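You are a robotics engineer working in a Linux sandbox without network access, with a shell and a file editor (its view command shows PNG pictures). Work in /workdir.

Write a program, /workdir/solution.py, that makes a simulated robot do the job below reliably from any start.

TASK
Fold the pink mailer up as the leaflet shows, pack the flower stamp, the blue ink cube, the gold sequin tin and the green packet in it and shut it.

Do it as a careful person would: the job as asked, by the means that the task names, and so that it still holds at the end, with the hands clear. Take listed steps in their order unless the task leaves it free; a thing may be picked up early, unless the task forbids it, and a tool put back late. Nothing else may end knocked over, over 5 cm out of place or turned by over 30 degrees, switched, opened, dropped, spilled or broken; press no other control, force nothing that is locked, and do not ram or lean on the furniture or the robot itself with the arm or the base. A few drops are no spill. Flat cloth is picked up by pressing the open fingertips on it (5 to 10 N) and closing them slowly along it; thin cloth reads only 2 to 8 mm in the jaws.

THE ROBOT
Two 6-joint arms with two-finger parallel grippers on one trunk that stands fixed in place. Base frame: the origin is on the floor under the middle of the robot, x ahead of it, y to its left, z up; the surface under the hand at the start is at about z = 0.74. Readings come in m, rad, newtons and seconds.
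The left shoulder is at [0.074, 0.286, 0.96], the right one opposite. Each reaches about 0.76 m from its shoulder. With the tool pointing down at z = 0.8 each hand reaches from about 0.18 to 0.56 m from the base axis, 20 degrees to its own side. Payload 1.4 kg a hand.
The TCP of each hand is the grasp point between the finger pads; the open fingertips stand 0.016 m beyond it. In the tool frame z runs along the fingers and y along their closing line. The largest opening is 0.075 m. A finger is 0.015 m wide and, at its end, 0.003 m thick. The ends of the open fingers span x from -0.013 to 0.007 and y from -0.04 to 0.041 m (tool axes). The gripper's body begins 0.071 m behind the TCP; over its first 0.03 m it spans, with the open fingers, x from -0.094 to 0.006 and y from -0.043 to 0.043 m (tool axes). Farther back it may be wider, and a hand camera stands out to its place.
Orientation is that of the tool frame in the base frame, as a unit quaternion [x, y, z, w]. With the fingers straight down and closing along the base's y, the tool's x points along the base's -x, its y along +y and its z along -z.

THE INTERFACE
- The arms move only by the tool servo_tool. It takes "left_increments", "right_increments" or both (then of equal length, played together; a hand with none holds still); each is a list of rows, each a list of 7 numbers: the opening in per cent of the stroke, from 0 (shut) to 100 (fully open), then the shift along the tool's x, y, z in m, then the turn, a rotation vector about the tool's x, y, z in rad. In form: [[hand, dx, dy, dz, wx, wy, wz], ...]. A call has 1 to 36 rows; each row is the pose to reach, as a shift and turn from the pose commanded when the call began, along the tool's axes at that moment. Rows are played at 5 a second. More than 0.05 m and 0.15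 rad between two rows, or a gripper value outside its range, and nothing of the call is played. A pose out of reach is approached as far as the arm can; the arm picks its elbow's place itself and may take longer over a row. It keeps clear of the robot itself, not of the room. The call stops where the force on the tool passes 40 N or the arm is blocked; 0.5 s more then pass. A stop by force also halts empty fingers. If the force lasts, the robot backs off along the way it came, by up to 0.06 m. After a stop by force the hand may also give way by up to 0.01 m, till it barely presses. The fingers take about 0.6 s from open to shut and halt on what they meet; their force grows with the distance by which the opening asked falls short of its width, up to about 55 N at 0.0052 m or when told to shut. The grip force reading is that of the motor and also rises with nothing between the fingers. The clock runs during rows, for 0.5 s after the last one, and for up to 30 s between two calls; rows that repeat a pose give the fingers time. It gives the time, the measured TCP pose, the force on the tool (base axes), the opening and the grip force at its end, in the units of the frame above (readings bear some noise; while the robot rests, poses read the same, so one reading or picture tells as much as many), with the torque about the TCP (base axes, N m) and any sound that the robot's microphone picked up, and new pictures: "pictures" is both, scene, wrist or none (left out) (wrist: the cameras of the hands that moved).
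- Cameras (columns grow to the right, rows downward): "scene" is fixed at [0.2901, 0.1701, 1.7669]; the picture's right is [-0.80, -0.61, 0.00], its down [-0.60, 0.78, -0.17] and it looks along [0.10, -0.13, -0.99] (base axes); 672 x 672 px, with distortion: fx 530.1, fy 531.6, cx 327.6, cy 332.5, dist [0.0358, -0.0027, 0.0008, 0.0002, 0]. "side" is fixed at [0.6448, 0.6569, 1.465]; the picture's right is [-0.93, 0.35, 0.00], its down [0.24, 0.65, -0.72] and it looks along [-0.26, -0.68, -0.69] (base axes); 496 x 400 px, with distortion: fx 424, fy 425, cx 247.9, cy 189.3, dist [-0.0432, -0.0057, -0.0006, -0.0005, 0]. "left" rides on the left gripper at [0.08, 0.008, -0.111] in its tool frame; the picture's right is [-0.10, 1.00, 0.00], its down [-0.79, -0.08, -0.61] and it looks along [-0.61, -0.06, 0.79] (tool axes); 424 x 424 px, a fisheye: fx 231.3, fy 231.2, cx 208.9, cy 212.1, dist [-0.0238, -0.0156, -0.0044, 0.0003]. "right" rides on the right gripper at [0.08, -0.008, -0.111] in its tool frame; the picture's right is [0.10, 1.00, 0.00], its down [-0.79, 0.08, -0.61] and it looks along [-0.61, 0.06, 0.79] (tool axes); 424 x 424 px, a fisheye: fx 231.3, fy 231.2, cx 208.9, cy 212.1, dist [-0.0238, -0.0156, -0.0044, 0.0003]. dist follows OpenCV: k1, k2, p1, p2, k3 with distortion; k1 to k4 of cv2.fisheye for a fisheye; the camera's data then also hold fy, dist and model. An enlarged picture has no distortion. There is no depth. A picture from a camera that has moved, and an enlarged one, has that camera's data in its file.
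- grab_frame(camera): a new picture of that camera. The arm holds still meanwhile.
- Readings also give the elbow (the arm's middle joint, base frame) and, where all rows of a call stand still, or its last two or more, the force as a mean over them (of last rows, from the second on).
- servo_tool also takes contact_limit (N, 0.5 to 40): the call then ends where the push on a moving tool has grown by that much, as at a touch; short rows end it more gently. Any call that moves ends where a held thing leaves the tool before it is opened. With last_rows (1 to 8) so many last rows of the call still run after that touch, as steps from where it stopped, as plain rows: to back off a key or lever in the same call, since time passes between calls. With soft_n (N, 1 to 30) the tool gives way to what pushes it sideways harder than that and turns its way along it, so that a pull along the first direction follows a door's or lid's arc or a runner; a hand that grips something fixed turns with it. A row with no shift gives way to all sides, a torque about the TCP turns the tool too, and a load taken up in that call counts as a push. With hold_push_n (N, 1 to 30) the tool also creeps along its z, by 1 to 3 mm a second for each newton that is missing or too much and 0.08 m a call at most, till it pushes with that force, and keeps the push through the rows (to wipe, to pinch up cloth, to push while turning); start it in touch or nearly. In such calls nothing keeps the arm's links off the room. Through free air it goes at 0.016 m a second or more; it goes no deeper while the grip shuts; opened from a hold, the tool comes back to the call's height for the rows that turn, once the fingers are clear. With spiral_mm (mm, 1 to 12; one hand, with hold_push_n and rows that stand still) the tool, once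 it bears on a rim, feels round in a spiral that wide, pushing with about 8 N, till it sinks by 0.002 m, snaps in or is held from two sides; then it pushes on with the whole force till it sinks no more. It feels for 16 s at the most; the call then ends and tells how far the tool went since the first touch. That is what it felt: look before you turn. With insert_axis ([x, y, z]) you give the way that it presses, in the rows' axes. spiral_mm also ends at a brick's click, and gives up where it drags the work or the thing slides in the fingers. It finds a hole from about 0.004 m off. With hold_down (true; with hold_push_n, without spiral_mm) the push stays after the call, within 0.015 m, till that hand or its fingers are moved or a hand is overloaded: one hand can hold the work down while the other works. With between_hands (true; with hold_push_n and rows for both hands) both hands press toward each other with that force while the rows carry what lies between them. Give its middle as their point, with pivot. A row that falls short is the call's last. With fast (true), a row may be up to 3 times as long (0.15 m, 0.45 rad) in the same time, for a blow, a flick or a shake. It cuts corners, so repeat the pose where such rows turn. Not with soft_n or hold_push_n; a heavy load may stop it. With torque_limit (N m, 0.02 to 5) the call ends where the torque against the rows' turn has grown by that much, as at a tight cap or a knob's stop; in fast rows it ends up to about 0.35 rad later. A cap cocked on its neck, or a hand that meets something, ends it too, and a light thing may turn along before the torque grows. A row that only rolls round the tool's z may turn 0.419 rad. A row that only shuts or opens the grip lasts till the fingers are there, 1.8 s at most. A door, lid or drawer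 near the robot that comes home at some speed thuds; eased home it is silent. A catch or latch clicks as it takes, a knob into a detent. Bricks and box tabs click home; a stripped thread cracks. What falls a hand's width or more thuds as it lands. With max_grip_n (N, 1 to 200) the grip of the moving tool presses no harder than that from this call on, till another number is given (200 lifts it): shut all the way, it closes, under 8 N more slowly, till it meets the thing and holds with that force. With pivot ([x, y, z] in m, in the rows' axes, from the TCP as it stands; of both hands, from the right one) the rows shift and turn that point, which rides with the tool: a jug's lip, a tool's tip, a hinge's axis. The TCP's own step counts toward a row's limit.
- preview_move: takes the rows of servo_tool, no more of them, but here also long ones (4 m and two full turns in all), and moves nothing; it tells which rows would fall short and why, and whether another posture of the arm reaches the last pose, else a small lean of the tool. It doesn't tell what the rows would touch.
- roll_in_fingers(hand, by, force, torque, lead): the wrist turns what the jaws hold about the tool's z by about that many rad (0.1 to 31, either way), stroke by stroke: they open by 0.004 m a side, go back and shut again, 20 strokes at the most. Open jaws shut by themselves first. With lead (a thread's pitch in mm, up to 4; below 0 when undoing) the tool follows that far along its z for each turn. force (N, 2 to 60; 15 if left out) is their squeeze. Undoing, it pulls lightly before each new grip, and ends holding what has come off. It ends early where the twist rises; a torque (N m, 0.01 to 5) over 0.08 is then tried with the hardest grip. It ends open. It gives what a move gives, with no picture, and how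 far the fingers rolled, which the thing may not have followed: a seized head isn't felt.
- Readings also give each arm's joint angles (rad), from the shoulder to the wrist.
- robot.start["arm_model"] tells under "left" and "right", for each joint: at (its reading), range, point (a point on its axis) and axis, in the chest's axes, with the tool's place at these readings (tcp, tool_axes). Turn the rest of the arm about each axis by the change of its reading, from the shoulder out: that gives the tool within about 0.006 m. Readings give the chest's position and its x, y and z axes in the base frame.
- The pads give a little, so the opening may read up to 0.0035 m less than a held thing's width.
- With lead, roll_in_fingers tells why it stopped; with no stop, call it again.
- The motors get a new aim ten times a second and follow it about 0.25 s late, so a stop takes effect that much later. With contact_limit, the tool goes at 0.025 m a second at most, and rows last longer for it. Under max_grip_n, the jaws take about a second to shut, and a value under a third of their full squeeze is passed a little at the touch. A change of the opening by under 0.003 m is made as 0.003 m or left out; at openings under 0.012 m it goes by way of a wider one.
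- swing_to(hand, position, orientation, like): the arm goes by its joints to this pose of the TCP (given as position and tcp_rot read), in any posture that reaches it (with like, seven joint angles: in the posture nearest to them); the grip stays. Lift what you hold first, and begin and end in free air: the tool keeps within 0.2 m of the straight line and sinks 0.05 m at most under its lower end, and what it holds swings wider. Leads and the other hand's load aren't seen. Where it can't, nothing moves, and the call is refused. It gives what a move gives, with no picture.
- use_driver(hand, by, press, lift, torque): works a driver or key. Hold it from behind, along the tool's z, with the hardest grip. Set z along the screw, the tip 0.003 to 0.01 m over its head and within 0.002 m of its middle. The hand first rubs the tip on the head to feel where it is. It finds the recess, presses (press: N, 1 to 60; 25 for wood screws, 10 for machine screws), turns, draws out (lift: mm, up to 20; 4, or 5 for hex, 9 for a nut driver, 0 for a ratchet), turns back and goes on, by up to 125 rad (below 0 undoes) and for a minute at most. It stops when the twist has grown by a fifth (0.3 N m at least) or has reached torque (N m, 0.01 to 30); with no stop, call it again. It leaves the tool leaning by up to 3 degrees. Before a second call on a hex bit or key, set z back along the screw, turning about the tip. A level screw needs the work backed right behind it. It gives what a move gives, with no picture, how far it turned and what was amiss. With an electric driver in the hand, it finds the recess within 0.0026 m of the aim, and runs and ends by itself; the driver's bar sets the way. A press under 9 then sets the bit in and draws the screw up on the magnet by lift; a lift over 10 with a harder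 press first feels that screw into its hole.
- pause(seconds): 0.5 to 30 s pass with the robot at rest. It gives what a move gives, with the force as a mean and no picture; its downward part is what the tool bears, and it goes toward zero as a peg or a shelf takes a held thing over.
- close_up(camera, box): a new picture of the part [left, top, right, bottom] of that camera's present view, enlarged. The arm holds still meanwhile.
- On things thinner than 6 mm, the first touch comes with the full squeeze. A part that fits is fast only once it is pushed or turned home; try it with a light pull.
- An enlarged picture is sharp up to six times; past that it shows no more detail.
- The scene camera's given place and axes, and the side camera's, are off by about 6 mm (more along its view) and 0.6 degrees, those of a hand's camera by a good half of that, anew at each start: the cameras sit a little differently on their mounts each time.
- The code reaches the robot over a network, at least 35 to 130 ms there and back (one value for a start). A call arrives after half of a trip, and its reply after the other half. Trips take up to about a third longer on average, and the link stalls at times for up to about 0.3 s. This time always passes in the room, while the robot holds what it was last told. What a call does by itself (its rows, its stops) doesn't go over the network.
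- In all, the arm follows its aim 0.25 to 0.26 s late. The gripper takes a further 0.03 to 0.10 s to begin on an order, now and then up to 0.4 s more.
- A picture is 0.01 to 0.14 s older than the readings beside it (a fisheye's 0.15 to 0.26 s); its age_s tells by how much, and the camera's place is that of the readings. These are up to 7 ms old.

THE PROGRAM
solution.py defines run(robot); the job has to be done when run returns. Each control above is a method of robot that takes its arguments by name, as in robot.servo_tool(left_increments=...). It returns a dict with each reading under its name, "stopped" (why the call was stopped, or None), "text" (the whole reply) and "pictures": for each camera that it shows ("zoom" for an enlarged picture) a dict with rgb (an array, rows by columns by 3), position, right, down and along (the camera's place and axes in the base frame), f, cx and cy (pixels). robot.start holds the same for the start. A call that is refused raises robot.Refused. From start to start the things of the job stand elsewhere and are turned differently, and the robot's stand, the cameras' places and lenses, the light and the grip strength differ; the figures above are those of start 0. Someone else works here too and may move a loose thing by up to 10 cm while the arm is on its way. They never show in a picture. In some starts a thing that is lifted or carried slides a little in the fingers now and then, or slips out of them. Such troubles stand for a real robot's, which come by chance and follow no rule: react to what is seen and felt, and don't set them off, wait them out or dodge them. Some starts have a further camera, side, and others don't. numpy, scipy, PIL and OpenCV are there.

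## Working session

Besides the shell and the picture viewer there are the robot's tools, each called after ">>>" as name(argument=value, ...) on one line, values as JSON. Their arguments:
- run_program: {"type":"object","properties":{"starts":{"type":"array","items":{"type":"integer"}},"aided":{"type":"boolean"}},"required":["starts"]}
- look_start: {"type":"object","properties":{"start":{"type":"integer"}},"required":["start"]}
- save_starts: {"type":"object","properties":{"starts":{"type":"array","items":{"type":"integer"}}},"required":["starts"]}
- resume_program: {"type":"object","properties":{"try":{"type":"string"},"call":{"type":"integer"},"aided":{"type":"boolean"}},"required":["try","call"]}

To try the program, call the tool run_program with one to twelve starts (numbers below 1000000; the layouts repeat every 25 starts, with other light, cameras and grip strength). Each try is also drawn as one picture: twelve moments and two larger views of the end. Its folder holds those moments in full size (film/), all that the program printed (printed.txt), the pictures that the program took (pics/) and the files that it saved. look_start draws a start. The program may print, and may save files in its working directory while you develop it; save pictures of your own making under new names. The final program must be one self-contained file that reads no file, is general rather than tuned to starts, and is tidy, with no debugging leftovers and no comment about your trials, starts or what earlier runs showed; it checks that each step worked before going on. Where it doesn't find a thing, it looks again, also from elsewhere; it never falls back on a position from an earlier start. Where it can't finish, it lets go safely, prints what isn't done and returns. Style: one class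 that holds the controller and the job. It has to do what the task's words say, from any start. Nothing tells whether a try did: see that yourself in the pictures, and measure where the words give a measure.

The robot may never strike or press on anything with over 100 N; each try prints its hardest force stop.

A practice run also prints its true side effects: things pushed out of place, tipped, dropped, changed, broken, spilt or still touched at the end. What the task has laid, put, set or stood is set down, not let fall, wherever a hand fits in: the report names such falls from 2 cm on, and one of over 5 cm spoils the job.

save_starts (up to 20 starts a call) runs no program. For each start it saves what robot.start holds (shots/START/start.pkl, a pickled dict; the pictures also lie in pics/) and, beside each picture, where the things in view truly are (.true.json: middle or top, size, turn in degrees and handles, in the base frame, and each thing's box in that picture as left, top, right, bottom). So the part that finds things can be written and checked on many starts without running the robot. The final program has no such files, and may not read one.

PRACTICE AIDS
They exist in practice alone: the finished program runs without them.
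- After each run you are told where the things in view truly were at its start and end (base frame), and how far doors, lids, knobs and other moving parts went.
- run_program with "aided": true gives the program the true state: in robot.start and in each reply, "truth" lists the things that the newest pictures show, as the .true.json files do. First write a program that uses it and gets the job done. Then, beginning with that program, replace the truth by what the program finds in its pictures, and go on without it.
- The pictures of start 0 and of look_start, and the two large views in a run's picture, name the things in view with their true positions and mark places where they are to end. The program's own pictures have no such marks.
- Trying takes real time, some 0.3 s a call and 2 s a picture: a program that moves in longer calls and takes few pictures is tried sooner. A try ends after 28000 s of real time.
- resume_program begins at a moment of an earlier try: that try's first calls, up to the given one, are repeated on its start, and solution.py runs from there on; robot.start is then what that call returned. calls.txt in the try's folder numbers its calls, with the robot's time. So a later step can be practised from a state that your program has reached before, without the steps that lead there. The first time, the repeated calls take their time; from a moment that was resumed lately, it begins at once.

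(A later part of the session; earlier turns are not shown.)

```bash
cd /workdir; cat dev/prim2.py dev/prim3.py dev/prim4.py dev/prim5.py
```

```text
def ear(d,h,end,O,wait=5,r=44,u=30):
    d.off[h]=A(0,0,.016); wall=d.tang()['back' if end>0 else 'front']
    def w(a,out=0,up=0,F=0):
        th=wall-np.interp(a,(90,150),(0,12)); E=A(end*np.cos(np.radians(th)),0,np.sin(np.radians(th))); V=A(-end*E[2],0,end*E[0])
        c,s=np.cos(np.radians(a)),np.sin(np.radians(a)); n=Y*s-V*c
        p=A(end*61.5,94.8+out,1.5)+E*u+r*(Y*c+V*s)+n*(6 if end>0 else 4); p[2]=max(p[2],24)+up
        M=Rx(-np.interp(a,(60,100,135),(50,25,8)))@Ry(-np.interp(a,(0,60,100,135),(15,45,45,39))) if end>0 else Rz(-90)@Ry(-33)
        return W(d,mp(h,p),mir(h,M),0,mp(h,-n*F))
    a0=-35 if end>0 else -42; top=148 if end>0 else 146
    d.go(**{h:[w(a0,70 if end>0 else 30,75),w(a0,45 if end>0 else 10,10),w(a0)]})
    d.go(**{h:[w(a,F=1) for a in np.linspace(a0,90,9)[1:]]},step=.015,pictures='wrist'); d.angles(O)
    d.go(**{h:[w(a,F=1.3) for a in np.linspace(90,top,6)[1:]]},step=.015,pictures='wrist',hold=1); d.angles(O)
    d.call('pause',seconds=wait)
    d.go(**{h:[w(a) for a in np.linspace(top,70,6)[1:]]+[w(70,15,10),w(70,25,75)]},pictures='both'); d.angles(O)
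def press_ears(d,h,O,lean=5,N=12):
    M=Rz(-90)@Ry(-lean); d.off[h]=A(-.045,0,.016-.036)
    def w(z,gap,F=0): return W(d,mp(h,(0,94.8,z)),mir(h,M),gap/.75,(0,0,-F))
    d.go(**{h:[w(120,75),w(76,75)]},pictures='wrist'); d.angles(O)
    d.go(**{h:[w(69,72),w(67,54),w(62,34)]},step=.002,pictures='wrist'); d.angles(O)
    d.go(**{h:[w(56,16)]},step=.002,pictures='wrist',hold=1); d.angles(O)
    for z in (54,52,50,48,46):
        d.go(**{h:[w(z,14)]},hold=1,pictures='wrist'); d.angles(O)
        if d.F(h)[2]>N: break
def under(d,h,O,tilt,x=-8):
    o=OTHER[h]; d.off[h]=A(0,0,.016); M=mir(h,Rx(-42)@Ry(-10))
    d.go(**{h:[W(d,mp(h,(x,255,90)),M,0),W(d,mp(h,(x,255,12)))]}); d.go(**{o:[tilt(7)]},pictures='both',turn=.06); d.angles(O)
    d.go(**{h:[W(d,mp(h,(x,214,9)))]},step=.01,pictures='wrist'); d.go(**{o:[tilt(0)]},turn=.04,pictures='wrist'); d.angles(O)
def lift(d,h,O,x=-8,pitch=24):
    def up(a): t=a/90; p,_=polar(A(x,98.2,1.5),Y,a,116-2*t,4*t); return W(d,mp(h,p),mir(h,Rx(-42)@Ry(-10-(pitch-10)*min(1,1.5*t))),0)
    d.go(**{h:[up(a) for a in np.linspace(4,50,6)[1:]]},step=.012,pictures='wrist'); d.angles(O)
    d.go(**{h:[up(a) for a in np.linspace(50,90,6)[1:]]},step=.012,pictures='both'); d.angles(O)
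def grab_front(d,h,O,y=55,z=32,pitch=35,wall=None,to=86):
    d.off[h]=A(0,0,.016); wall=wall or d.tang()['front']; M=mir(h,Rz(-90)@Ry(-pitch))
    def w(lean,gap,y=y,z=z): return W(d,mp(h,(-61.5-z/np.tan(np.radians(lean)),y,z)),Ry(lean-90)@M if gap<10 else M,gap/.75)
    d.go(**{h:[w(80,40,y+25,105),w(wall-4,40,y+10,70),w(wall,40)]})
    d.go(**{h:[w(wall,20),w(to,8),w(to,0)]},hold=3,max_grip_n=30)
    def tilt(a,F=0):
        T=Rx(-a); p=A(0,98.2,0)+T@(A(-61.5-z/np.tan(np.radians(to)),y,z)-A(0,98.2,0))
        return W(d,mp(h,p),mir(h,T)@Ry(to-90)@M,None,(0,0,-F))
    d.go(**{h:[tilt(0,4)]},pictures='wrist'); d.angles(O)
    return tilt
def drop_front(d,h):
    p=laim(d,h); d.go(**{h:[W(d,F=(0,0,0)),W(d,g=45),W(d),W(d),W(d,p+mp(h,(-4,10,45))),W(d,mp(h,(-40,150,130)))]},max_grip_n=200,pictures='both')
def ear(d,h,end,O,wait=5,r=44,u=30,wall=None):
    d.off[h]=A(0,0,.016); wall=wall or d.tang()['back' if end>0 else 'front']
    def w(a,out=0,up=0,F=0):
        th=wall-np.interp(a,(90,150),(0,12))*(end>0); E=A(end*np.cos(np.radians(th)),0,np.sin(np.radians(th))); V=A(-end*E[2],0,end*E[0])
        c,s=np.cos(np.radians(a)),np.sin(np.radians(a)); n=Y*s-V*c
        p=A(end*61.5,94.8+out,1.5)+E*u+r*(Y*c+V*s)+n*(6 if end>0 else 4); p[2]=max(p[2],24)+up
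        M=Rx(-np.interp(a,(60,100,135),(50,25,8)))@Ry(-np.interp(a,(0,60,100,135),(15,45,45,39))) if end>0 else Rz(-90)@Ry(-33)
        return W(d,mp(h,p),mir(h,M),0,mp(h,-n*F))
    a0=-35 if end>0 else -42; top=148 if end>0 else 150
    d.go(**{h:[w(a0,70 if end>0 else 30,75),w(a0,45 if end>0 else 10,10),w(a0)]})
    d.go(**{h:[w(a,F=1) for a in np.linspace(a0,90,9)[1:]]},step=.015,pictures='wrist'); d.angles(O)
    d.go(**{h:[w(a,F=1.3) for a in np.linspace(90,top,6)[1:]]},step=.015,pictures='wrist',hold=1); d.angles(O)
    d.call('pause',seconds=wait)
    d.go(**{h:[w(a) for a in np.linspace(top,70,6)[1:]]+[w(70,15,10),w(70,25,75)]},pictures='both'); d.angles(O)
def crush(d,h,w,a0,O,N=12):
    for a in np.arange(a0,a0+25,3):
        d.go(**{h:[w(a)]},hold=1,pictures='wrist'); d.angles(O)
        if d.F(h)[2]>N: break
    d.call('pause',seconds=7); return a
def back(d,O):
    h='left'; d.off[h]=A(0,0,.016); a0=d.tang()['back']-16
    Mf=lambda a:Rx(np.interp(a,(90,150),(-50,-22)))@Ry(-5)
    def w(a,F=1,out=0):
        return W(d,polar(A(61.5,np.interp(a,(70,110),(70,40))+out,1.5),X,a,np.interp(a,(60,100,135),(75,60,54)),6)[0],Mf(a),0,Ry(-a)@UP*F*np.interp(a,(70,135),(0,3.5)))
    d.go(left=[w(a0,0,110)]); d.go(left=[w(a0,0)],step=.015,pictures='wrist'); d.angles(O)
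    for lo,hi in((a0,100),(100,142)):
        d.go(left=[w(a) for a in np.linspace(lo,hi,7)[1:]],step=.012,pictures='wrist'); d.angles(O)
    top=crush(d,h,w,145,O)
    d.go(left=[w(a,0) for a in np.linspace(top,66,10)[1:]]+[w(66,0,110)],step=.02,pictures='both'); d.angles(O)
def front(d,O):
    h='left'; M=Rx(-33)@Ry(-18)@Rz(-90); H=A(-61.5,48,1.5)
    unhold(d,'right',90)
    d.go(left=[W(d,(-20,190,120)),W(d,(-60,150,140),M,40)],right=[W(d,(10,-100,110),Rz(90)@Ry(-42),10)],pictures='both')
    fix(d); see(d,('left','right','scene'))
    hold(d,'right',(14,-42),yaw=90,p0=42,N=27,g=10)
    padoff(d,h,M,-X,40); a0=d.tang()['front']; E,_=polar(H,-X,a0,62.8,1.5); T=E+A(3,0,-12)
    one(d,h,T-X*22+UP*30,T-X*16,M=M,g=40); one(d,h,T,step=.006)
    def w(a,F=1): return W(d,polar(H,-X,a,np.interp(a,(20,70),(56,54)),1.5)[0]+UP*3,F=Ry(a)@UP*F*np.interp(a,(20,60,135),(0,2,3.5)))
    d.go(left=[w(a) for a in np.linspace(a0-5,90,8)],step=.01,pictures='wrist'); d.angles(O)
    d.go(left=[w(a) for a in np.linspace(90,138,7)[1:]],step=.01,pictures='wrist',hold=1); d.angles(O)
    top=crush(d,h,w,142,O)
    d.go(left=[w(a,0) for a in np.linspace(top,66,8)]+[W(d,polar(H,-X,60,80,14)[0]+UP*10)],step=.015,pictures='wrist',hold=1); d.angles(O)
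    unhold(d,'right',90)
    d.go(left=[W(d,(-60,190,130))],right=[W(d,(-40,-120,110))],pictures='both'); fix(d); d.angles(O)
def back(d,O,top=153):
    h='left'; d.off[h]=A(.006,0,.016); a0=d.tang()['back']-22
    def w(a,F=1,out=0):
        M=Rx(-np.interp(a,(90,105,125,137),(62,48,20,0)))@Ry(-np.interp(a,(80,100),(8,0)))
        p=polar(A(61.5,np.interp(a,(80,130),(72,30))+out,1.5),X,a,np.interp(a,(40,90,115),(52,35,54)),np.interp(a,(100,137),(3,0)))[0]
        return W(d,p,M,0,A(-1,0,0)*F*np.interp(a,(70,135,150),(0,2.5,4)))
    d.go(left=[w(a0,0,110)]); d.go(left=[w(a0,0)],step=.015,pictures='wrist'); d.angles(O)
    for lo,hi in((a0,75),(75,100),(100,120),(120,137)):
        d.go(left=[w(a) for a in np.linspace(lo,hi,5)[1:]],step=.012,pictures='wrist'); d.angles(O)
    for a in range(141,170,4):
        d.go(left=[w(a)],hold=1,pictures='wrist'); d.angles(O)
        if d.tang()['back']>top: break
    d.call('pause',seconds=7)
    d.go(left=[w(a,0) for a in np.linspace(a,76,12)[1:]]+[w(70,0,110)],step=.02,pictures='both'); d.angles(O)
def front(d,O):
    h='left'; M=Rx(-33)@Ry(-18)@Rz(-90); H=A(-61.5,48,1.5)
    unhold(d,'right',90)
    d.go(left=[W(d,(-20,190,120)),W(d,(-60,150,140),M,40)],right=[W(d,(10,-100,110),Rz(90)@Ry(-42),10)],pictures='both')
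    fix(d); see(d,('left','right','scene'))
    hold(d,'right',(10,-42),yaw=90,p0=42,N=22,g=10)
    padoff(d,h,M,-X,40); a0=d.tang()['front']; E,_=polar(H,-X,a0,62.8,1.5); T=E+A(3,0,-12)
    one(d,h,T-X*22+UP*30,T-X*16,M=M,g=40); one(d,h,T,step=.006)
    def w(a,F=1): return W(d,polar(H,-X,a,np.interp(a,(20,70),(56,54)),1.5)[0]+UP*3,F=Ry(a)@UP*F*np.interp(a,(20,60,135),(0,2,3.5)))
    d.go(left=[w(a) for a in np.linspace(a0-5,138,14)],step=.01,pictures='wrist',hold=1); d.angles(O)
    d.call('pause',seconds=6)
    d.go(left=[w(a,0) for a in np.linspace(130,62,8)]+[W(d,polar(H,-X,60,80,14)[0]+UP*10)],step=.015,pictures='wrist',hold=1); d.angles(O)
    unhold(d,'right',90)
    d.go(left=[W(d,(-60,190,130))],right=[W(d,(-40,-120,110))],pictures='both'); fix(d); d.angles(O)
def repush(d,h,O,to=96):
    d.off[h]=A(.006,0,.016); M=mir(h,Rx(-62)@Ry(-12))
    def w(a,out=0,F=0): return W(d,mp(h,polar(A(61.5,78+out,1.5),X,a,np.interp(a,(40,90),(52,38)),3)[0]),M,0,(-F,0,0))
    d.go(**{h:[w(45,100)]}); d.go(**{h:[w(45)]},step=.015,pictures='wrist'); d.angles(O)
    d.go(**{h:[w(a,F=2) for a in np.linspace(45,to,6)[1:]]},step=.01,hold=1,pictures='wrist'); d.angles(O)
    d.go(**{h:[w(65),w(65,100)]},pictures='both'); d.angles(O)
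def rollw(d,h,x=-8,pitch=24,r=44):
    def w(y,z,lean,gap=0,pitch=pitch):
        M=Rx(-lean)@Ry(-pitch); return W(d,mp(h,A(x,y,z)+M@Y*gap/2),mir(h,M),gap/.75)
    def roll(a):
        t=np.radians(min(90,a*.65)); c=A(0,98.2-6.8*np.sin(t),64.6+6.8*np.cos(t))
        p,_=polar(c,Y,90+a,r,np.interp(a,(0,90,180),(4,2.5,1.5))); lean=np.interp(a,(0,70,110,160),(42,20,15,0))
        gap=np.interp(a,(10,70),(0,70)) if a<95 else (np.interp(a,(95,130,170),(114,102,99.7))-p[1])/np.cos(np.radians(lean))
        return w(p[1],p[2],lean,gap)
    return w,roll
def earpt(end,th,e,u=50.1,i=47):
    th,e=np.radians([th,e]); v=i*np.sin(e)
    return A(end*(61.5+u*np.cos(th)-v*np.sin(th)),94.8+i*np.cos(e),1.5+u*np.sin(th)+v*np.cos(th))
def tips(d,h,O,N=8):
    t=d.tang(); S='L' if h=='left' else 'R'; d.off[h]=A(.0005,0,.016)
    def w(th,dz=0,F=0):
        b=earpt(1,max(th,t['back']),t['bear'+S]); f=earpt(-1,max(th,t['front']),t['fear'+S]); v=b-f
        p=(b+f)/2; p[2]=earpt(1,th,90)[2]+dz
        return W(d,mp(h,p),mir(h,Rz(-90+np.degrees(np.arctan2(v[1],v[0])))@Ry(-4)),(np.hypot(v[0],v[1])-3)/.75,(0,0,-F))
    a0=min(t['back'],t['front'])
    d.go(**{h:[w(a0,50),w(a0,9)]},pictures='wrist'); d.angles(O)
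    for lo,hi in((a0,75),(75,84),(84,91)):
        d.go(**{h:[w(a) for a in np.linspace(lo,hi,4)[lo>a0:]]},step=.003,pictures='wrist',hold=1); d.angles(O)
    d.go(**{h:[w(91,0,N*.4)]},pictures='wrist',hold=1); d.angles(O)
def front(d,O,top=154):
    h='left'; M=Rx(-33)@Ry(-18)@Rz(-90); H=A(-61.5,48,1.5)
    unhold(d,'right',90)
    d.go(left=[W(d,(-20,190,120)),W(d,(-60,150,140),M,40)],right=[W(d,(10,-100,110),Rz(90)@Ry(-42),10)],pictures='both')
    fix(d); see(d,('left','right','scene'))
    hold(d,'right',(16,-42),yaw=90,p0=42,N=24,g=10)
    padoff(d,h,M,-X,40); a0=d.tang()['front']; E,_=polar(H,-X,a0,62.8,1.5); T=E+A(3,0,-12)
    one(d,h,T-X*22+UP*30,T-X*16,M=M,g=40); one(d,h,T,step=.006)
    def w(a,F=1): return W(d,polar(H,-X,a,np.interp(a,(20,70),(56,54)),1.5)[0]+UP*3,F=Ry(a)@UP*F*np.interp(a,(20,60,135),(0,2,3.5)))
    d.go(left=[w(a) for a in np.linspace(a0-5,142,14)],step=.01,pictures='wrist',hold=1); d.angles(O)
    for a in range(147,175,4):
        d.go(left=[w(a)],hold=1,pictures='wrist'); d.angles(O)
        if d.tang()['front']>top or d.F(h)[2]>25: break
    d.call('pause',seconds=7)
    d.go(left=[w(a,0) for a in np.linspace(a,70,8)]+[W(d,polar(H,-X,60,80,14)[0]+UP*10)],step=.015,pictures='wrist',hold=1); d.angles(O)
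    unhold(d,'right',90)
    d.go(left=[W(d,(-60,190,130))],right=[W(d,(-40,-120,110))],pictures='both'); fix(d); d.angles(O)
def tang(s):
    t={n:s.truth['pink mailer '+k]['now'] for n,k in TRUE.items() if 'pink mailer '+k in s.truth}
    for n,e in(('front','fear'),('back','bear')):
        v=max((s.truth['pink mailer '+TRUE[e+k]] for k in 'LR'),key=lambda v:v['n'])
        if v['n']>s.truth['pink mailer '+TRUE[n]]['n']:
            a=np.array(v['axis']); a=a*np.sign(a[2])@s.box()[1]; t[n]=np.degrees(np.arctan2(a[2],a[0]*(1 if n=='back' else -1)))
    return t
def angles(s,only):
    m=s.truth['pink mailer']; t=s.tang()
    print('   ang:',' '.join(f"{n}={t[n]:.1f}{'' if s.truth['pink mailer '+TRUE[n]]['n']==s.n else '*'}" for n in only.split() if n in t),'|',m['centre'],m['yaw']+90,m['tilt'])
Dev.tang=tang; Dev.angles=angles
def sync(d,h):
    p,R=d.e.kin[h].fk(d.q[h]); d.save()
    r=d.call('swing_to',hand=h,position=list(map(float,p)),orientation=list(map(float,Rot.from_matrix(R).as_quat())))
    d.cmd[h]=(p,R); d.force[h]=np.zeros(3); d.tell(h)
def ear(d,h,end,O,wait=5,r=44,u=30,wall=None):
    d.off[h]=A(0,0,.016); wall=wall or d.tang()['back' if end>0 else 'front']
    def w(a,out=0,up=0,F=0,dx=0):
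        th=wall-np.interp(a,(90,150),(0,12))*(end>0); E=A(end*np.cos(np.radians(th)),0,np.sin(np.radians(th))); V=A(-end*E[2],0,end*E[0])
        c,s=np.cos(np.radians(a)),np.sin(np.radians(a)); n=Y*s-V*c
        p=A(end*(61.5+dx),94.8+out,1.5)+E*u+r*(Y*c+V*s)+n*(6 if end>0 else 4); p[2]=max(p[2],24)+up
        M=Rx(-np.interp(a,(60,100,135),(50,25,8)))@Ry(-np.interp(a,(0,60,100,135),(15,45,45,39))) if end>0 else Rz(-90)@Ry(-33)
        return W(d,mp(h,p),mir(h,M),0,mp(h,-n*F))
    a0=-45; top=148 if end>0 else 146
    d.go(**{h:[w(a0,70 if end>0 else 30,75,dx=18),w(a0,40 if end>0 else 10,10,dx=18),w(a0,dx=14)]})
    d.go(**{h:[w(a,F=1) for a in np.linspace(a0,90,10)]},step=.015,pictures='wrist'); d.angles(O)
    d.go(**{h:[w(a,F=1.3) for a in np.linspace(90,top,6)[1:]]},step=.015,pictures='wrist',hold=1); d.angles(O)
    d.call('pause',seconds=wait)
    d.go(**{h:[w(a) for a in np.linspace(top,70,6)[1:]]+[w(70,15,10),w(70,25,75)]},pictures='both'); d.angles(O)
_call=Dev.call
def call(s,name,**kw):
    r=_call(s,name,**kw)
    for l in r.get('text','').split('\n'):
        if any(w in l.lower() for w in('sound','click','thud','heard','micro')): print('   >>',s.n,l[:200],{k:v for k,v in r.items() if 'sound' in k or 'hear' in k})
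    return r
Dev.call=call
def grab_side(d,h,O,x=-8,z=30,pitch=24):
    d.off[h]=A(0,0,.016); M=mir(h,Ry(-pitch))
    def w(a=0,F=0,gap=0,up=0):
        T=Rx(-a); e=A(0,98.2,0); return W(d,mp(h,e+T@(A(x,94.8,z+up)-e)),mir(h,T)@M,gap/.75,(0,0,-F))
    d.go(**{h:[w(gap=32,up=65),w(gap=32)]}); d.go(**{h:[w(gap=14),w()]},hold=3,max_grip_n=30); d.go(**{h:[w(0,4)]},pictures='wrist'); d.angles(O)
    return w
def side(d,h,O,tilt):
    o=OTHER[h]; under(d,h,O,tilt); d.go(**{o:[tilt(0,5)]}); lift(d,h,O); w,roll=rollw(d,h)
    for lo,hi in((0,45),(45,85),(85,105),(105,130),(130,150),(150,165)):
        d.go(**{h:[roll(a) for a in np.linspace(lo,hi,4)[1:]]},step=.008,pictures='wrist'); d.angles(O)
    for g_ in(16,12,9):
        d.go(**{h:[w(94.8-g_/2,24,0,g_)]},hold=3,pictures='both'); d.angles(O); print(d.r[h+'_grasp_force'])
    d.go(**{h:[w(94.8-15,24,0,30),w(94.8-15,24,0,30),w(94.8-15,100,0,30)]},pictures='both'); d.angles(O)
def press_top(d,h,O,N=15):
    d.off[h]=A(0,0,.016); M=mir(h,Ry(-12)@Rz(-90))
    one(d,h,mp(h,(0,94,90)),mp(h,(0,94,76)),M=M,g=0)
    for z in(70,68,66,64,62,60,58):
        one(d,h,mp(h,(0,94,z)),hold=1,pictures='wrist'); d.angles(O)
        if d.F(h)[2]>N: break
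    one(d,h,mp(h,(0,94,100)),pictures='both'); d.angles(O)
def press_top(d,h,O,N=24,y=92.5,x=0):
    d.off[h]=A(0,0,.016); M=mir(h,Ry(-4))
    one(d,h,mp(h,(x,y,90)),mp(h,(x,y,76)),M=M,g=0)
    for z in(68,65,62,59,56,53,50):
        one(d,h,mp(h,(x,y,z)),hold=1,pictures='wrist'); d.angles(O)
        if d.F(h)[2]>N: break
    one(d,h,mp(h,(x,y,100)),pictures='both'); d.angles(O)
def seat(d,h,O):
    w,roll=rollw(d,h)
    d.go(**{h:[w(94.3,30,0,0)]},hold=3,max_grip_n=55); d.go(**{h:[w(94.3,29,0,0)]},hold=3,pictures='wrist',max_grip_n=14); d.angles(O)
    for z in(23,19,15,11):
        r=d.go(**{h:[w(94.3,z,0,0)]},hold=1,pictures='wrist'); d.angles(O)
        if 'click' in (r.get('heard') or '') or d.F(h)[2]>30: break
    d.go(**{h:[w(94.3-15,z+5,0,30)]},hold=2,max_grip_n=200); d.go(**{h:[w(94.8-15,100,0,30)]},pictures='wrist'); d.angles(O)
def stand(d,h,O,N=22,x=-5,lean=30,gap=60):
    d.off[h]=A(.006,0,.016); M=mir(h,Rz(-90)@Ry(-lean))
    one(d,h,mp(h,(x,100,100)),mp(h,(x,94,74)),M=M,g=gap/.75)
    F=N*.3; d.go(**{h:[W(d,mp(h,(x,94,66))),W(d,F=(0,0,-F))]},step=.005,hold=1,pictures='wrist'); d.angles(O)
    for k in range(4):
        f=d.F(h)[2]
        if f>N-3: break
        F+=min(8,(N-f)*.55); d.go(**{h:[W(d,F=(0,0,-F))]},pictures='wrist'); d.angles(O)
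def lidpt(L,r,y,w=0,b=88): return A(61.5,0,1.5)+Ry(-b)@A(63.2,0,0)+Ry(-L)@A(r,y,w)
def pinch(d,h,O,L0,L=96,lean=55,r=104,y=42):
    d.off[h]=A(0,0,.016)
    def w(L,gap,out=0,r=r): 
        M=Ry(90-L)@Rz(-90)@Ry(-lean); return W(d,mp(h,lidpt(L,r,y)+M@UP*out),mir(h,M),gap/.75)
    d.go(**{h:[w(L0,60,100,r+30)]}); d.go(**{h:[w(L0,60,60,r+8),w(L0,60)]},pictures='wrist')
    d.go(**{h:[w(L0,20),w(L0,0)]},hold=3,max_grip_n=40); d.go(**{h:[w(L,0)]},pictures='wrist'); d.angles(O)
    return w
def wing(d,h,O,L=96,top=160,wait=5,r=74,rad=40):
    d.off[h]=A(0,0,.016)
    def w(a,F=0,out=0):
        c,s=np.cos(np.radians(a)),np.sin(np.radians(a)); n=A(0,s,-c)
        M=Ry(90-L-np.interp(a,(60,150),(0,22)))@Rz(-90)@Ry(-55)
        return W(d,mp(h,lidpt(L,r,87.4+rad*c+4*n[1]+out,rad*s+4*n[2])),mir(h,M),0,mp(h,-Ry(-L)@n*F))
    d.go(**{h:[w(-25,0,70)]}); d.go(**{h:[w(-25)]})
    d.go(**{h:[w(a,1) for a in np.linspace(-25,90,9)[1:]]},step=.015,pictures='wrist'); d.angles(O)
    d.go(**{h:[w(a,1.5) for a in np.linspace(90,top,7)[1:]]},step=.015,pictures='wrist',hold=1); d.angles(O)
    d.call('pause',seconds=wait)
    d.go(**{h:[w(a) for a in np.linspace(top,75,6)[1:]]+[w(75,0,70)]},pictures='both'); d.angles(O)
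def stand(d,h,O,N=18,x=-5,lean=55,gap=60,y=96):
    d.off[h]=A(.006,0,.016); M=mir(h,Rz(-90)@Ry(-lean))
    one(d,h,mp(h,(x,y+30,110)),mp(h,(x,y,76)),M=M,g=gap/.75)
    F=N*.4; d.go(**{h:[W(d,mp(h,(x,y,66))),W(d,F=(0,0,-F))]},step=.005,hold=1,pictures='wrist'); d.angles(O)
    for k in range(4):
        f=d.F(h)[2]
        if f>N-3: break
        F+=min(8,(N-f)*.6); d.go(**{h:[W(d,F=(0,0,-F))]},pictures='wrist'); d.angles(O)
def tuckpt(L,t,w,y,n=0): return lidpt(L,119.1,y,b=90.5)+Ry(-L-t)@A(w,0,n)
def prefold(d,h,O,L1=80,top=96,lean=52):
    def w(t,gap,out=0):
        L=np.interp(t,(0,60),(90,L1)); M=Ry(90-L-t)@Rz(-90)@Ry(-lean); return W(d,mp(h,tuckpt(L,t,32,52)+M@UP*out),mir(h,M),gap/.75)
    d.go(**{h:[w(0,30)]},hold=1); d.go(**{h:[w(0,0)]},hold=4,max_grip_n=40,pictures='wrist'); d.angles(O)
    for lo,hi in((0,50),(50,top)):
        d.go(**{h:[w(t,0) for t in np.linspace(lo,hi,6)[1:]]},pictures='wrist',hold=1); d.angles(O)
    d.go(**{h:[w(t,0) for t in np.linspace(top,44,6)[1:]]},pictures='wrist'); d.angles(O)
    d.go(**{h:[w(44,20),w(44,20),w(44,20),w(44,20,70)]},pictures='both',max_grip_n=200); d.angles(O)
def steer(d,h,O,y=30,w0=42):
    t=d.tang(); L0,t0=t['back']+t['lid'],t['tuck']; d.off[h]=A(.006,0,.016); d.mem['L0']=L0,t0
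    def w(L,t,up=0,F=1):
        a=L+t-180; pitch=np.interp(a,(-40,30,95),(8,15,52)); rel=np.radians(pitch-a)
        p=tuckpt(L,t,w0,y,-1.5-up) if rel>0 else tuckpt(L,t,w0-11*(1-np.cos(rel)),y,-1.5-up+11*np.sin(rel))
        N=.0026*max(t-t0,0)/((w0-11*(rel<0))/1000); T=(.0028*(.45*(L-90)+7)-N*((w0-11*(rel<0))/1000+.119*np.cos(np.radians(t))))/(.119*np.sin(np.radians(t)))
        return W(d,mp(h,p),mir(h,Ry(-pitch)),0,F*Ry(-L-t)@A(T,0,N))
    d.go(**{h:[w(L0,t0,50,0)]}); d.go(**{h:[w(L0,t0,4,0)]},pictures='wrist'); d.angles(O)
    way=[(L0,t0),(112,t0+8),(132,75),(143,95),(147,114),(155,114),(161,113)]
    for a,b in zip(way,way[1:]):
        d.go(**{h:[w(*p) for p in np.linspace(a,b,5)[1:]]},step=.01,pictures='both' if b[0]>145 else 'wrist'); d.angles(O)
    d.go(**{h:[w(161,100,0,.5),w(161,100,15,0)]},step=.006,pictures='both'); d.angles(O)
def steer(d,h,O,y=-15,w0=38):
    t=d.tang(); L0,t0=t['back']+t['lid'],t['tuck']; o=OTHER[h]; F0=d.force[o]@d.e.box()[1]
    Mf=lambda a:mir(h,Ry(-np.interp(a,(-40,50,95),(0,5,22)))@Rz(-90)@Ry(-45))
    padoff(d,h,Mf(0),-X,100)
    def f(L,t):
        N=.0026*max(t-t0,0)/(w0/1000); T=(.0028*(.45*(L-90)+7)-N*(w0/1000+.119*np.cos(np.radians(t))))/(.119*np.sin(np.radians(t)))
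        return Ry(-L-t)@A(T,0,N)
    def w(L,t,up=0,F=1): return W(d,mp(h,tuckpt(L,t,w0,y,-1.5-up)),Mf(L+t-180),100,F*f(L,t))
    d.go(**{h:[w(L0,t0,50,0)]}); d.go(**{h:[w(L0,t0,4,0)]},pictures='wrist'); d.angles(O)
    way=[(L0,t0),(112,t0+8),(132,75),(143,95),(147,112),(155,112),(161,112)]
    for a,b in zip(way,way[1:]):
        P=np.linspace(a,b,5)[1:]
        d.go(**{h:[w(*p) for p in P],o:[W(d,F=F0-.5*f(*p)*X) for p in P]},step=.01,pictures='both' if b[0]>145 else 'wrist'); d.angles(O)
    d.go(**{h:[w(161,100,0,.5),w(161,100,12,0)],o:[W(d,F=F0)]},step=.006,pictures='both'); d.angles(O)
    p=laim(d,h); one(d,h,p+A(-5,0,60),pictures='both'); d.angles(O)
def shut(d,h,O):
    d.off[h]=A(.006,0,.016); M=mir(h,Rz(-90)@Ry(-30)); t=d.tang()
    def w(L,up=0): return W(d,mp(h,lidpt(L,105,0,-1.5-up,b=90.5)),M,0)
    d.go(**{h:[w(150,30)]}); d.go(**{h:[w(160)]},pictures='wrist'); d.angles(O)
    for L in(168,174,178,181,184):
        d.go(**{h:[w(L)]},step=.006,hold=1,pictures='wrist'); d.angles(O)
    d.call('pause',seconds=8)
    d.go(**{h:[w(178),w(172),w(172,60)]},step=.01,pictures='both'); d.angles(O)
    for k in range(3): d.call('pause',seconds=10); d.call('grab_frame',camera='scene'); d.angles(O)
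def corner(d,h,O,y=10,lean=25,u=38):
    t=d.tang(); L0,t0=t['back']+t['lid'],t['tuck']; d.off[h]=A(.006,0,.016)
    P1=lambda L,t,w,up=0:tuckpt(L,t,w,y,-1.5-up)
    P2=lambda L,up=0:lidpt(L,119.1-u,y,-1.5-up,b=90.5)
    def span(a,b,F=0):
        v=b-a; return W(d,mp(h,(a+b)/2),mir(h,Ry(-np.degrees(np.arctan2(v[2],v[0])))@Rz(-90)@Ry(-lean)),np.linalg.norm(v)/.75,(0,0,-F))
    t1=t0+14; v=nrm(P2(136)-P1(136,t1,45))*75
    def push(L,t,up=0,F=0): a=P1(L,t,45,up); return span(a,a+v*np.interp(L,(100,125),(1,1))+UP*np.interp(L,(90,136),(15,0)),F)
    d.go(**{h:[push(L0,t0,45)]}); d.go(**{h:[push(L0,t0,4)]},pictures='wrist'); d.angles(O)
    for a,b in(((L0,t0),(112,t0+6)),((112,t0+6),(136,t1))):
        d.go(**{h:[push(*p,0,.8) for p in np.linspace(a,b,5)[1:]]},step=.01,pictures='wrist'); d.angles(O)
    way=[(136,t1,45),(141,78,42),(144,96,39),(146,115,35),(154,115,35),(162,115,35)]
    for a,b in zip(way,way[1:]):
        d.go(**{h:[span(P1(*p),P2(p[0]),1) for p in np.linspace(a,b,4)[1:]]},step=.006,pictures='both' if b[0]>145 else 'wrist',hold=1); d.angles(O)
    def press(L,F=1,up=0): b=P2(L,up); return span(b-Ry(-8)@X*66,b,F)
    d.go(**{h:[press(162)]},step=.006,turn=.06,pictures='both',hold=1); d.angles(O)
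    for L in(170,176,181,185):
        d.go(**{h:[press(L,2)]},step=.005,hold=1,pictures='wrist'); d.angles(O)
    d.call('pause',seconds=8)
    d.go(**{h:[press(178,0),press(172,0),press(172,0,70)]},step=.01,pictures='both'); d.angles(O)
    for k in range(2): d.call('pause',seconds=10); d.call('grab_frame',camera='scene'); d.angles(O)
def corner(d,h,O,y=-5,lean=35,u=38):
    t=d.tang(); L0,t0=t['back']+t['lid'],t['tuck']; d.off[h]=A(.006,0,.016); o=OTHER[h]
    P1=lambda L,t,w,up=0:tuckpt(L,t,w,y,-1.5-up)
    P2=lambda L,up=0:lidpt(L,119.1-u,y,-1.5-up,b=90.5)
    def span(a,b,F=(0,0,0)):
        v=b-a; return W(d,mp(h,(a+b)/2),mir(h,Ry(-np.degrees(np.arctan2(v[2],v[0])))@Rz(-90)@Ry(-lean)),np.linalg.norm(v)/.75,F)
    def f(L,t,w):
        N=2.6*min(t-t0+18,.45*t+25)/w; T=(2.8*(.45*(L-90)+25)-N*(w+119*np.cos(np.radians(t))))/(119*np.sin(np.radians(t)))
        return Ry(-L-t)@A(T,0,N)
    def push(L,t,up=0,F=0):
        a=P1(L,t,42,up); p=np.interp(L+t,(130,165,190,222),(0,-14,-14,2)); return span(a,a+Ry(-p)@X*np.interp(t,(65,98),(75,62)),F*f(L,t,42))
    d.go(**{h:[push(L0,t0,45)]}); d.go(**{h:[push(L0,t0,4)]},pictures='wrist'); d.angles(O)
    way=[(L0,t0),(110,t0+5),(123,64),(125,82),(124,98)]
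    for a,b in zip(way,way[1:]):
        d.go(**{h:[push(*p,0,.8) for p in np.linspace(a,b,5)[1:]]},step=.01,pictures='wrist'); d.angles(O)
    d.go(**{h:[span(P1(124,103,41),P2(124),.6*f(124,100,42))]},step=.004,pictures='wrist',hold=1); d.angles(O)
    down=lambda L:Ry(-L)@UP*1.2; u=35
    d.go(**{h:[span(P1(126,126,33),P2(126),down(126)+A(1,0,-1))]},step=.004,pictures='both',hold=2); d.angles(O)
    for a,b in((126,140),(140,150),(150,160)):
        d.go(**{h:[span(P1(L,126,33),P2(L),down(L)) for L in np.linspace(a,b,4)[1:]]},step=.006,pictures='both',hold=1); d.angles(O)
    def press(L,F=1,up=0): b=P2(L,up); return span(b-Ry(-8)@X*66,b,(0,0,-F))
    d.go(**{h:[press(162)]},step=.006,turn=.06,pictures='both',hold=1); d.angles(O)
    for L in(170,176,181,185):
        d.go(**{h:[press(L,2)]},step=.005,hold=1,pictures='wrist'); d.angles(O)
    d.go(**{o:[W(d,F=(0,0,0)),W(d,laim(d,o)+mp(o,(0,25,25))),W(d,mp(o,(-10,210,130)))]},pictures='both'); d.angles(O)
    d.call('pause',seconds=8)
    d.go(**{h:[press(178,0),press(172,0),press(172,0,70)]},step=.01,pictures='both'); d.angles(O)
    for k in range(2): d.call('pause',seconds=10); d.call('grab_frame',camera='scene'); d.angles(O)
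```

```bash
cd /workdir; for e in 18 48 49 50 51 52 53 54 55 56 57 60; do echo "## e$e"; cat dev/e$e.py; done; cat dev/dry.py
```

```text
## e18
def run(robot):
    d=Bot(robot,('022_start12',18)); O='front back lid wingL'; h='left'
    X,Y=A(1,0,0),A(0,1,0)
    one(d,h,(-100,60,70),M=Rz(-90),g=55)
    hold(d,'right',(150,-50))
    H=A(-61.5,35,1.5)
    strut(d,h,H,-X,62.8,Ry(-9)@Rz(-90),11,60,O)
    scoop(d,h,H,-X,62.8,Ry(-15)@Rz(-90),d.tang()['front'],105,O,N=6)
    H=A(192,87.4,1.5)
    ML=first(d,h,[(192,144,-3),(192,90,60)],[Rx(-9)@Ry(-p) for p in range(0,50,4)])
    one(d,h,(-80,60,110),(150,150,90),M=Rz(-45))
    strut(d,h,H,Y,53.1,ML,9,60,O)
    ML=first(d,h,[(192,144,-3),(192,90,60),(192,50,10)],[Rx(-28)@Ry(-p) for p in range(0,50,4)])
    scoop(d,h,H,Y,53.1,ML,d.tang()['wingL'],175,O,wait=3)
    d.save()
## e48
def run(robot):
    d=Bot(robot,('064_start12',64)); O='front back fearL fearR'
    fix(d); front(d,O); O='front back wingL fearL bearL fearR bearR'
    see(d,('left','right','scene')); h='left'
    grab_front(d,'right',O); fix(d)
    ear(d,h,1,O); ear(d,h,-1,O,wall=86); fix(d)
    tilt=grab_front(d,'left',O,wall=86); drop_front(d,'right'); d.angles(O); fix(d)
    h='right'
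    ear(d,h,1,O); ear(d,h,-1,O,wall=86); fix(d)
    O='front back fearR bearR bearL outerR topR innerR'
    under(d,h,O,tilt); lift(d,h,O); w,roll=rollw(d,h)
    d.go(**{h:[roll(a) for a in np.linspace(0,45,6)[1:]]},step=.008,pictures='wrist'); d.angles(O)
    drop_front(d,'left'); d.angles(O); fix(d)
    g=grab_ear(d,'left',O,d.tang()['back']); d.go(left=[g(90,F=5)],pictures='wrist'); d.angles(O)
    for lo,hi in((45,65),(65,85),(85,105),(105,130),(130,150),(150,165)):
        d.go(**{h:[roll(a) for a in np.linspace(lo,hi,4)[1:]]},step=.008,pictures='wrist'); d.angles(O)
    d.go(**{h:[w(94.8-g/2,24,0,g) for g in(16,13,10,7)]},hold=3,pictures='both'); d.angles(O); print(d.r[h+'_grasp_force'])
    d.go(**{h:[w(94.8-15,24,0,30),w(94.8-15,24,0,30),w(94.8-15,100,0,30)]},pictures='both'); d.angles(O)
    d.save()
## e49
def run(robot):
    d=Bot(robot,('068_start12',107)); O='front back fearL bearL fearR bearR'
    sync(d,'right'); fix(d); d.tell('left')
    g=grab_ear(d,'right',O,d.tang()['back']); d.go(right=[g(90,F=5)],pictures='wrist'); d.angles(O)
    p=laim(d,'left'); one(d,'left',p+A(3,0,0),hold=1)
    drop_front(d,'left'); d.angles(O); sync(d,'left'); fix(d); d.tell('right')
    O='front back fearL bearL outerL topL innerL'; h='left'
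    under(d,h,O,lambda a,F=0:g(90,0,a,F)); d.go(right=[g(90,F=6)],pictures='wrist'); lift(d,h,O); w,roll=rollw(d,h)
    for lo,hi in((0,45),(45,85),(85,105),(105,130),(130,150),(150,165)):
        d.go(**{h:[roll(a) for a in np.linspace(lo,hi,4)[1:]]},step=.008,pictures='wrist'); d.angles(O)
    for g_ in(16,12,9):
        d.go(**{h:[w(94.8-g_/2,24,0,g_)]},hold=3,pictures='both'); d.angles(O); print(d.r[h+'_grasp_force'])
    d.go(**{h:[w(94.8-15,24,0,30),w(94.8-15,24,0,30),w(94.8-15,100,0,30)]},pictures='both'); d.angles(O)
    d.save()
## e50
def run(robot):
    d=Bot(robot,('052_start12',60)); O='front back lid wingL bearL bearR'; P0=12; M=Rx(-50)@Ry(-P0); G=A(196,87.4,1.5)+Rx(38)@A(0,28,0)
    def lid(b,L,wing=2,F=0):
        T=Ry(-L)@Rx(wing-38); H=A(61.5,0,3)+Ry(-b)@A(63.2,0,0)
        return W(d,H+Ry(-L)@(A(0,87.4,0)+Rx(wing-38)@(G-A(124.7,87.4,1.5))),T@M@Ry(P0+52),None,(0,0,-F))
    d.go(left=[lid(134,120,2,1),lid(136,100,2,2)],step=.012,pictures='both',hold=1,max_grip_n=45); d.angles(O)
    for b in range(141,176,4):
        d.go(left=[lid(b,100,2,4)],hold=1,pictures='wrist'); d.angles(O)
        if d.tang()['back']>154 or d.F('left')[2]>30: break
    d.call('pause',seconds=7); d.zoom('scene',d.at(30,0,30),.15); d.angles(O)
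    d.go(left=[lid(140,100),lid(120,110,-10),lid(100,112,-20),lid(90,112,-28)],step=.02,pictures='wrist',hold=1); d.angles(O)
    d.go(left=[lid(85,95,-12),lid(82,82,0)],step=.02,pictures='wrist'); d.angles(O)
    d.go(left=[W(d,g=50)],hold=2,max_grip_n=200)
    p,R=d.aim('left'); d.go(left=[(p-R[:,2]*.05,)],pictures='both'); d.angles(O)
    d.save()
## e51
def run(robot):
    d=Bot(robot,('070_start12',75)); O='front back lid fearL fearR'
    fix(d); front(d,O); O='front back lid fearL bearL fearR bearR'
    see(d,('left','right','scene')); h='left'
    grab_front(d,'right',O,to=88); fix(d)
    ear(d,h,-1,O,wall=88); ear(d,h,1,O); fix(d)
    tilt=grab_front(d,'left',O,wall=88,to=90); drop_front(d,'right'); d.angles(O); fix(d)
    h='right'
    ear(d,h,-1,O,wall=88); ear(d,h,1,O); fix(d)
    repush(d,h,O); fix(d)
    O='front back fearR bearR bearL outerR topR innerR'
    under(d,h,O,tilt); d.go(left=[tilt(0,5)]); lift(d,h,O); w,roll=rollw(d,h)
    for lo,hi in((0,45),(45,85),(85,105),(105,130),(130,150),(150,165)):
        d.go(**{h:[roll(a) for a in np.linspace(lo,hi,4)[1:]]},step=.008,pictures='wrist'); d.angles(O)
    for g_ in(16,12,9):
        d.go(**{h:[w(94.8-g_/2,24,0,g_)]},hold=3,pictures='both'); d.angles(O); print(d.r[h+'_grasp_force'])
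    d.go(**{h:[w(94.8-15,24,0,30),w(94.8-15,24,0,30),w(94.8-15,100,0,30)]},pictures='both'); d.angles(O)
    d.save()
## e52
def run(robot):
    d=Bot(robot,('071_start12',142)); O='front back outerR topR innerR'
    sync(d,'right'); fix(d); press_top(d,'right',O)
    tilt=grab_side(d,'right',O); drop_front(d,'left'); sync(d,'left'); fix(d)
    O='front back fearL bearL outerL topL innerL topR innerR'
    side(d,'left',O,tilt); sync(d,'left'); press_top(d,'left',O)
    d.save()
## e53
def run(robot):
    d=Bot(robot,('072_start12',176)); O='outerL topL innerL topR innerR'; h='left'
    w,roll=rollw(d,h)
    d.go(left=[w(93,26,0,0)],hold=4,max_grip_n=12,pictures='wrist'); d.angles(O); print(d.r['left_grasp_force'])
    for z in(23,20,17,14,11,8):
        d.go(left=[w(93,z,0,0)],hold=1,pictures='wrist'); d.angles(O); print(d.r['left_grasp_force'])
        if d.F(h)[2]>28: break
    d.go(left=[w(93,26,0,0)],hold=1,pictures='wrist'); d.angles(O)
    d.go(**{h:[w(94.8-15,24,0,30),w(94.8-15,24,0,30),w(94.8-15,100,0,30)]},pictures='both',max_grip_n=200); d.angles(O)
    d.save()
## e54
def run(robot):
    d=Bot(robot,('073_start12',183)); O='outerL topL innerL topR innerR'; h='left'
    sync(d,h); press_top(d,h,O); d.zoom('left',d.at(0,91,3),.06)
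    d.save()
## e55
def run(robot):
    d=Bot(robot,('072_start12',169)); O='outerL topL innerL topR innerR'; h='left'
    w,roll=rollw(d,h)
    d.go(left=[w(94.8-13,25,0,28)],hold=1,pictures='wrist'); d.angles(O)
    d.go(left=[w(94.8-11,27,0,22),w(94.8-8,29,0,16),w(94.8-5,31,0,10),w(93.8,32,0,0)],hold=3,pictures='wrist'); d.angles(O); print(d.r['left_grasp_force'])
    d.go(left=[w(93.8,30,0,0)],hold=3,pictures='wrist',max_grip_n=14); d.angles(O); print(d.r['left_grasp_force'])
    for z in(26,23,20,17,14):
        d.go(left=[w(93.8,z,0,0)],hold=1,pictures='wrist'); d.angles(O); print(d.r['left_grasp_force'])
        if d.F(h)[2]>30: break
    d.go(left=[w(93.8-15,z+3,0,30)],hold=2,pictures='wrist',max_grip_n=200); d.angles(O)
    d.go(**{h:[w(94.8-15,100,0,30)]},pictures='both'); d.angles(O)
    d.save()
## e56
def run(robot):
    d=Bot(robot,('077_start12',179)); O='front back lid outerL topL innerL topR innerR'
    seat(d,'right',O); sync(d,'right'); sync(d,'left'); fix(d)
    stand(d,'left',O); unhold(d,'left',60); stand(d,'right',O); fix(d)
    O='back lid tuck wingL wingR'; h='left'; d.off[h]=A(0,0,.016); M=Rz(-90)@Ry(-55)
    one(d,h,lidpt(70,80,190,-20),lidpt(70,80,70,-20),M=M,g=0); one(d,h,*[lidpt(L,80,70,-5) for L in(70,85,100,115)],pictures='both'); d.angles(O)
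    one(d,h,lidpt(80,80,70,-10),lidpt(80,80,190,-10),pictures='both'); d.angles(O)
    unhold(d,'right',60); fix(d); t=d.tang()
    p=pinch(d,'right',O,t['back']+t['lid'] if t['lid']>-15 else 88); wing(d,'left',O)
    d.go(right=[p(90,0),p(90,50),p(90,50),p(90,50,100,130)],pictures='both',max_grip_n=200); d.angles(O); fix(d)
    p=pinch(d,'left',O,90); wing(d,'right',O)
    d.save()
## e57
def run(robot):
    d=Bot(robot,('078_start12',219)); O='back lid tuck wingL wingR'; fix(d)
    stand(d,'right',O); fix(d)
    d.go(left=[W(d,g=40)],hold=2,max_grip_n=200)
    prefold(d,'left',O); fix(d)
    steer(d,'left',O)
    d.save()
## e60
def run(robot):
    d=Bot(robot,('079_start12',230)); O='back lid tuck wingL wingR'; fix(d)
    corner(d,'left',O)
    d.save()
"""dry run: IK only"""
import sys,io,os
os.chdir('/tmp')
src=open('/workdir/solution.py').read(); exec(src)
class Fake:
    start={}
    def __getattr__(s,n): return lambda **k: dict(stopped=None,text='',pictures={'zoom':None})
def _move(s,left=None,right=None,**k):
    for h,w in(('left',left),('right',right)):
        if w:
            p,R,g=w[-1]; s.cmd[h]=(p,R); s.r[h+'_position']=p; s.r[h+'_tcp_rot']=Rot.from_matrix(R).as_quat(); s.r[h+'_joint angles']=np.insert(s.q[h],2,0)
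    s.n+=1; s.last=dict(stopped=None,text=''); return s.last
_init=Dev.__init__
def init(s,robot,state=None):
    with open(f'/workdir/runs/{state[0]}/states.pkl','rb') as f: robot.start=pickle.load(f)['r']
    _init(s,robot,state)
Dev.__init__=init; Dev.move=_move; Dev.save=lambda s:None; Dev.angles=lambda *a,**k:None; Dev.zoom=lambda *a,**k:None
import collections
Dev.tang=lambda s:collections.defaultdict(lambda:60.,back=90,lid=-5,tuck=45)
fix=lambda d:None
see=lambda *a,**k:None
look=lambda *a,**k:None
Bot.tell=lambda s,h: print(s.n,h,np.round(laim(s,h)),np.round(s.q[h],2)) if len(sys.argv)>1 else None
run(Fake()); print('dry ok')
```

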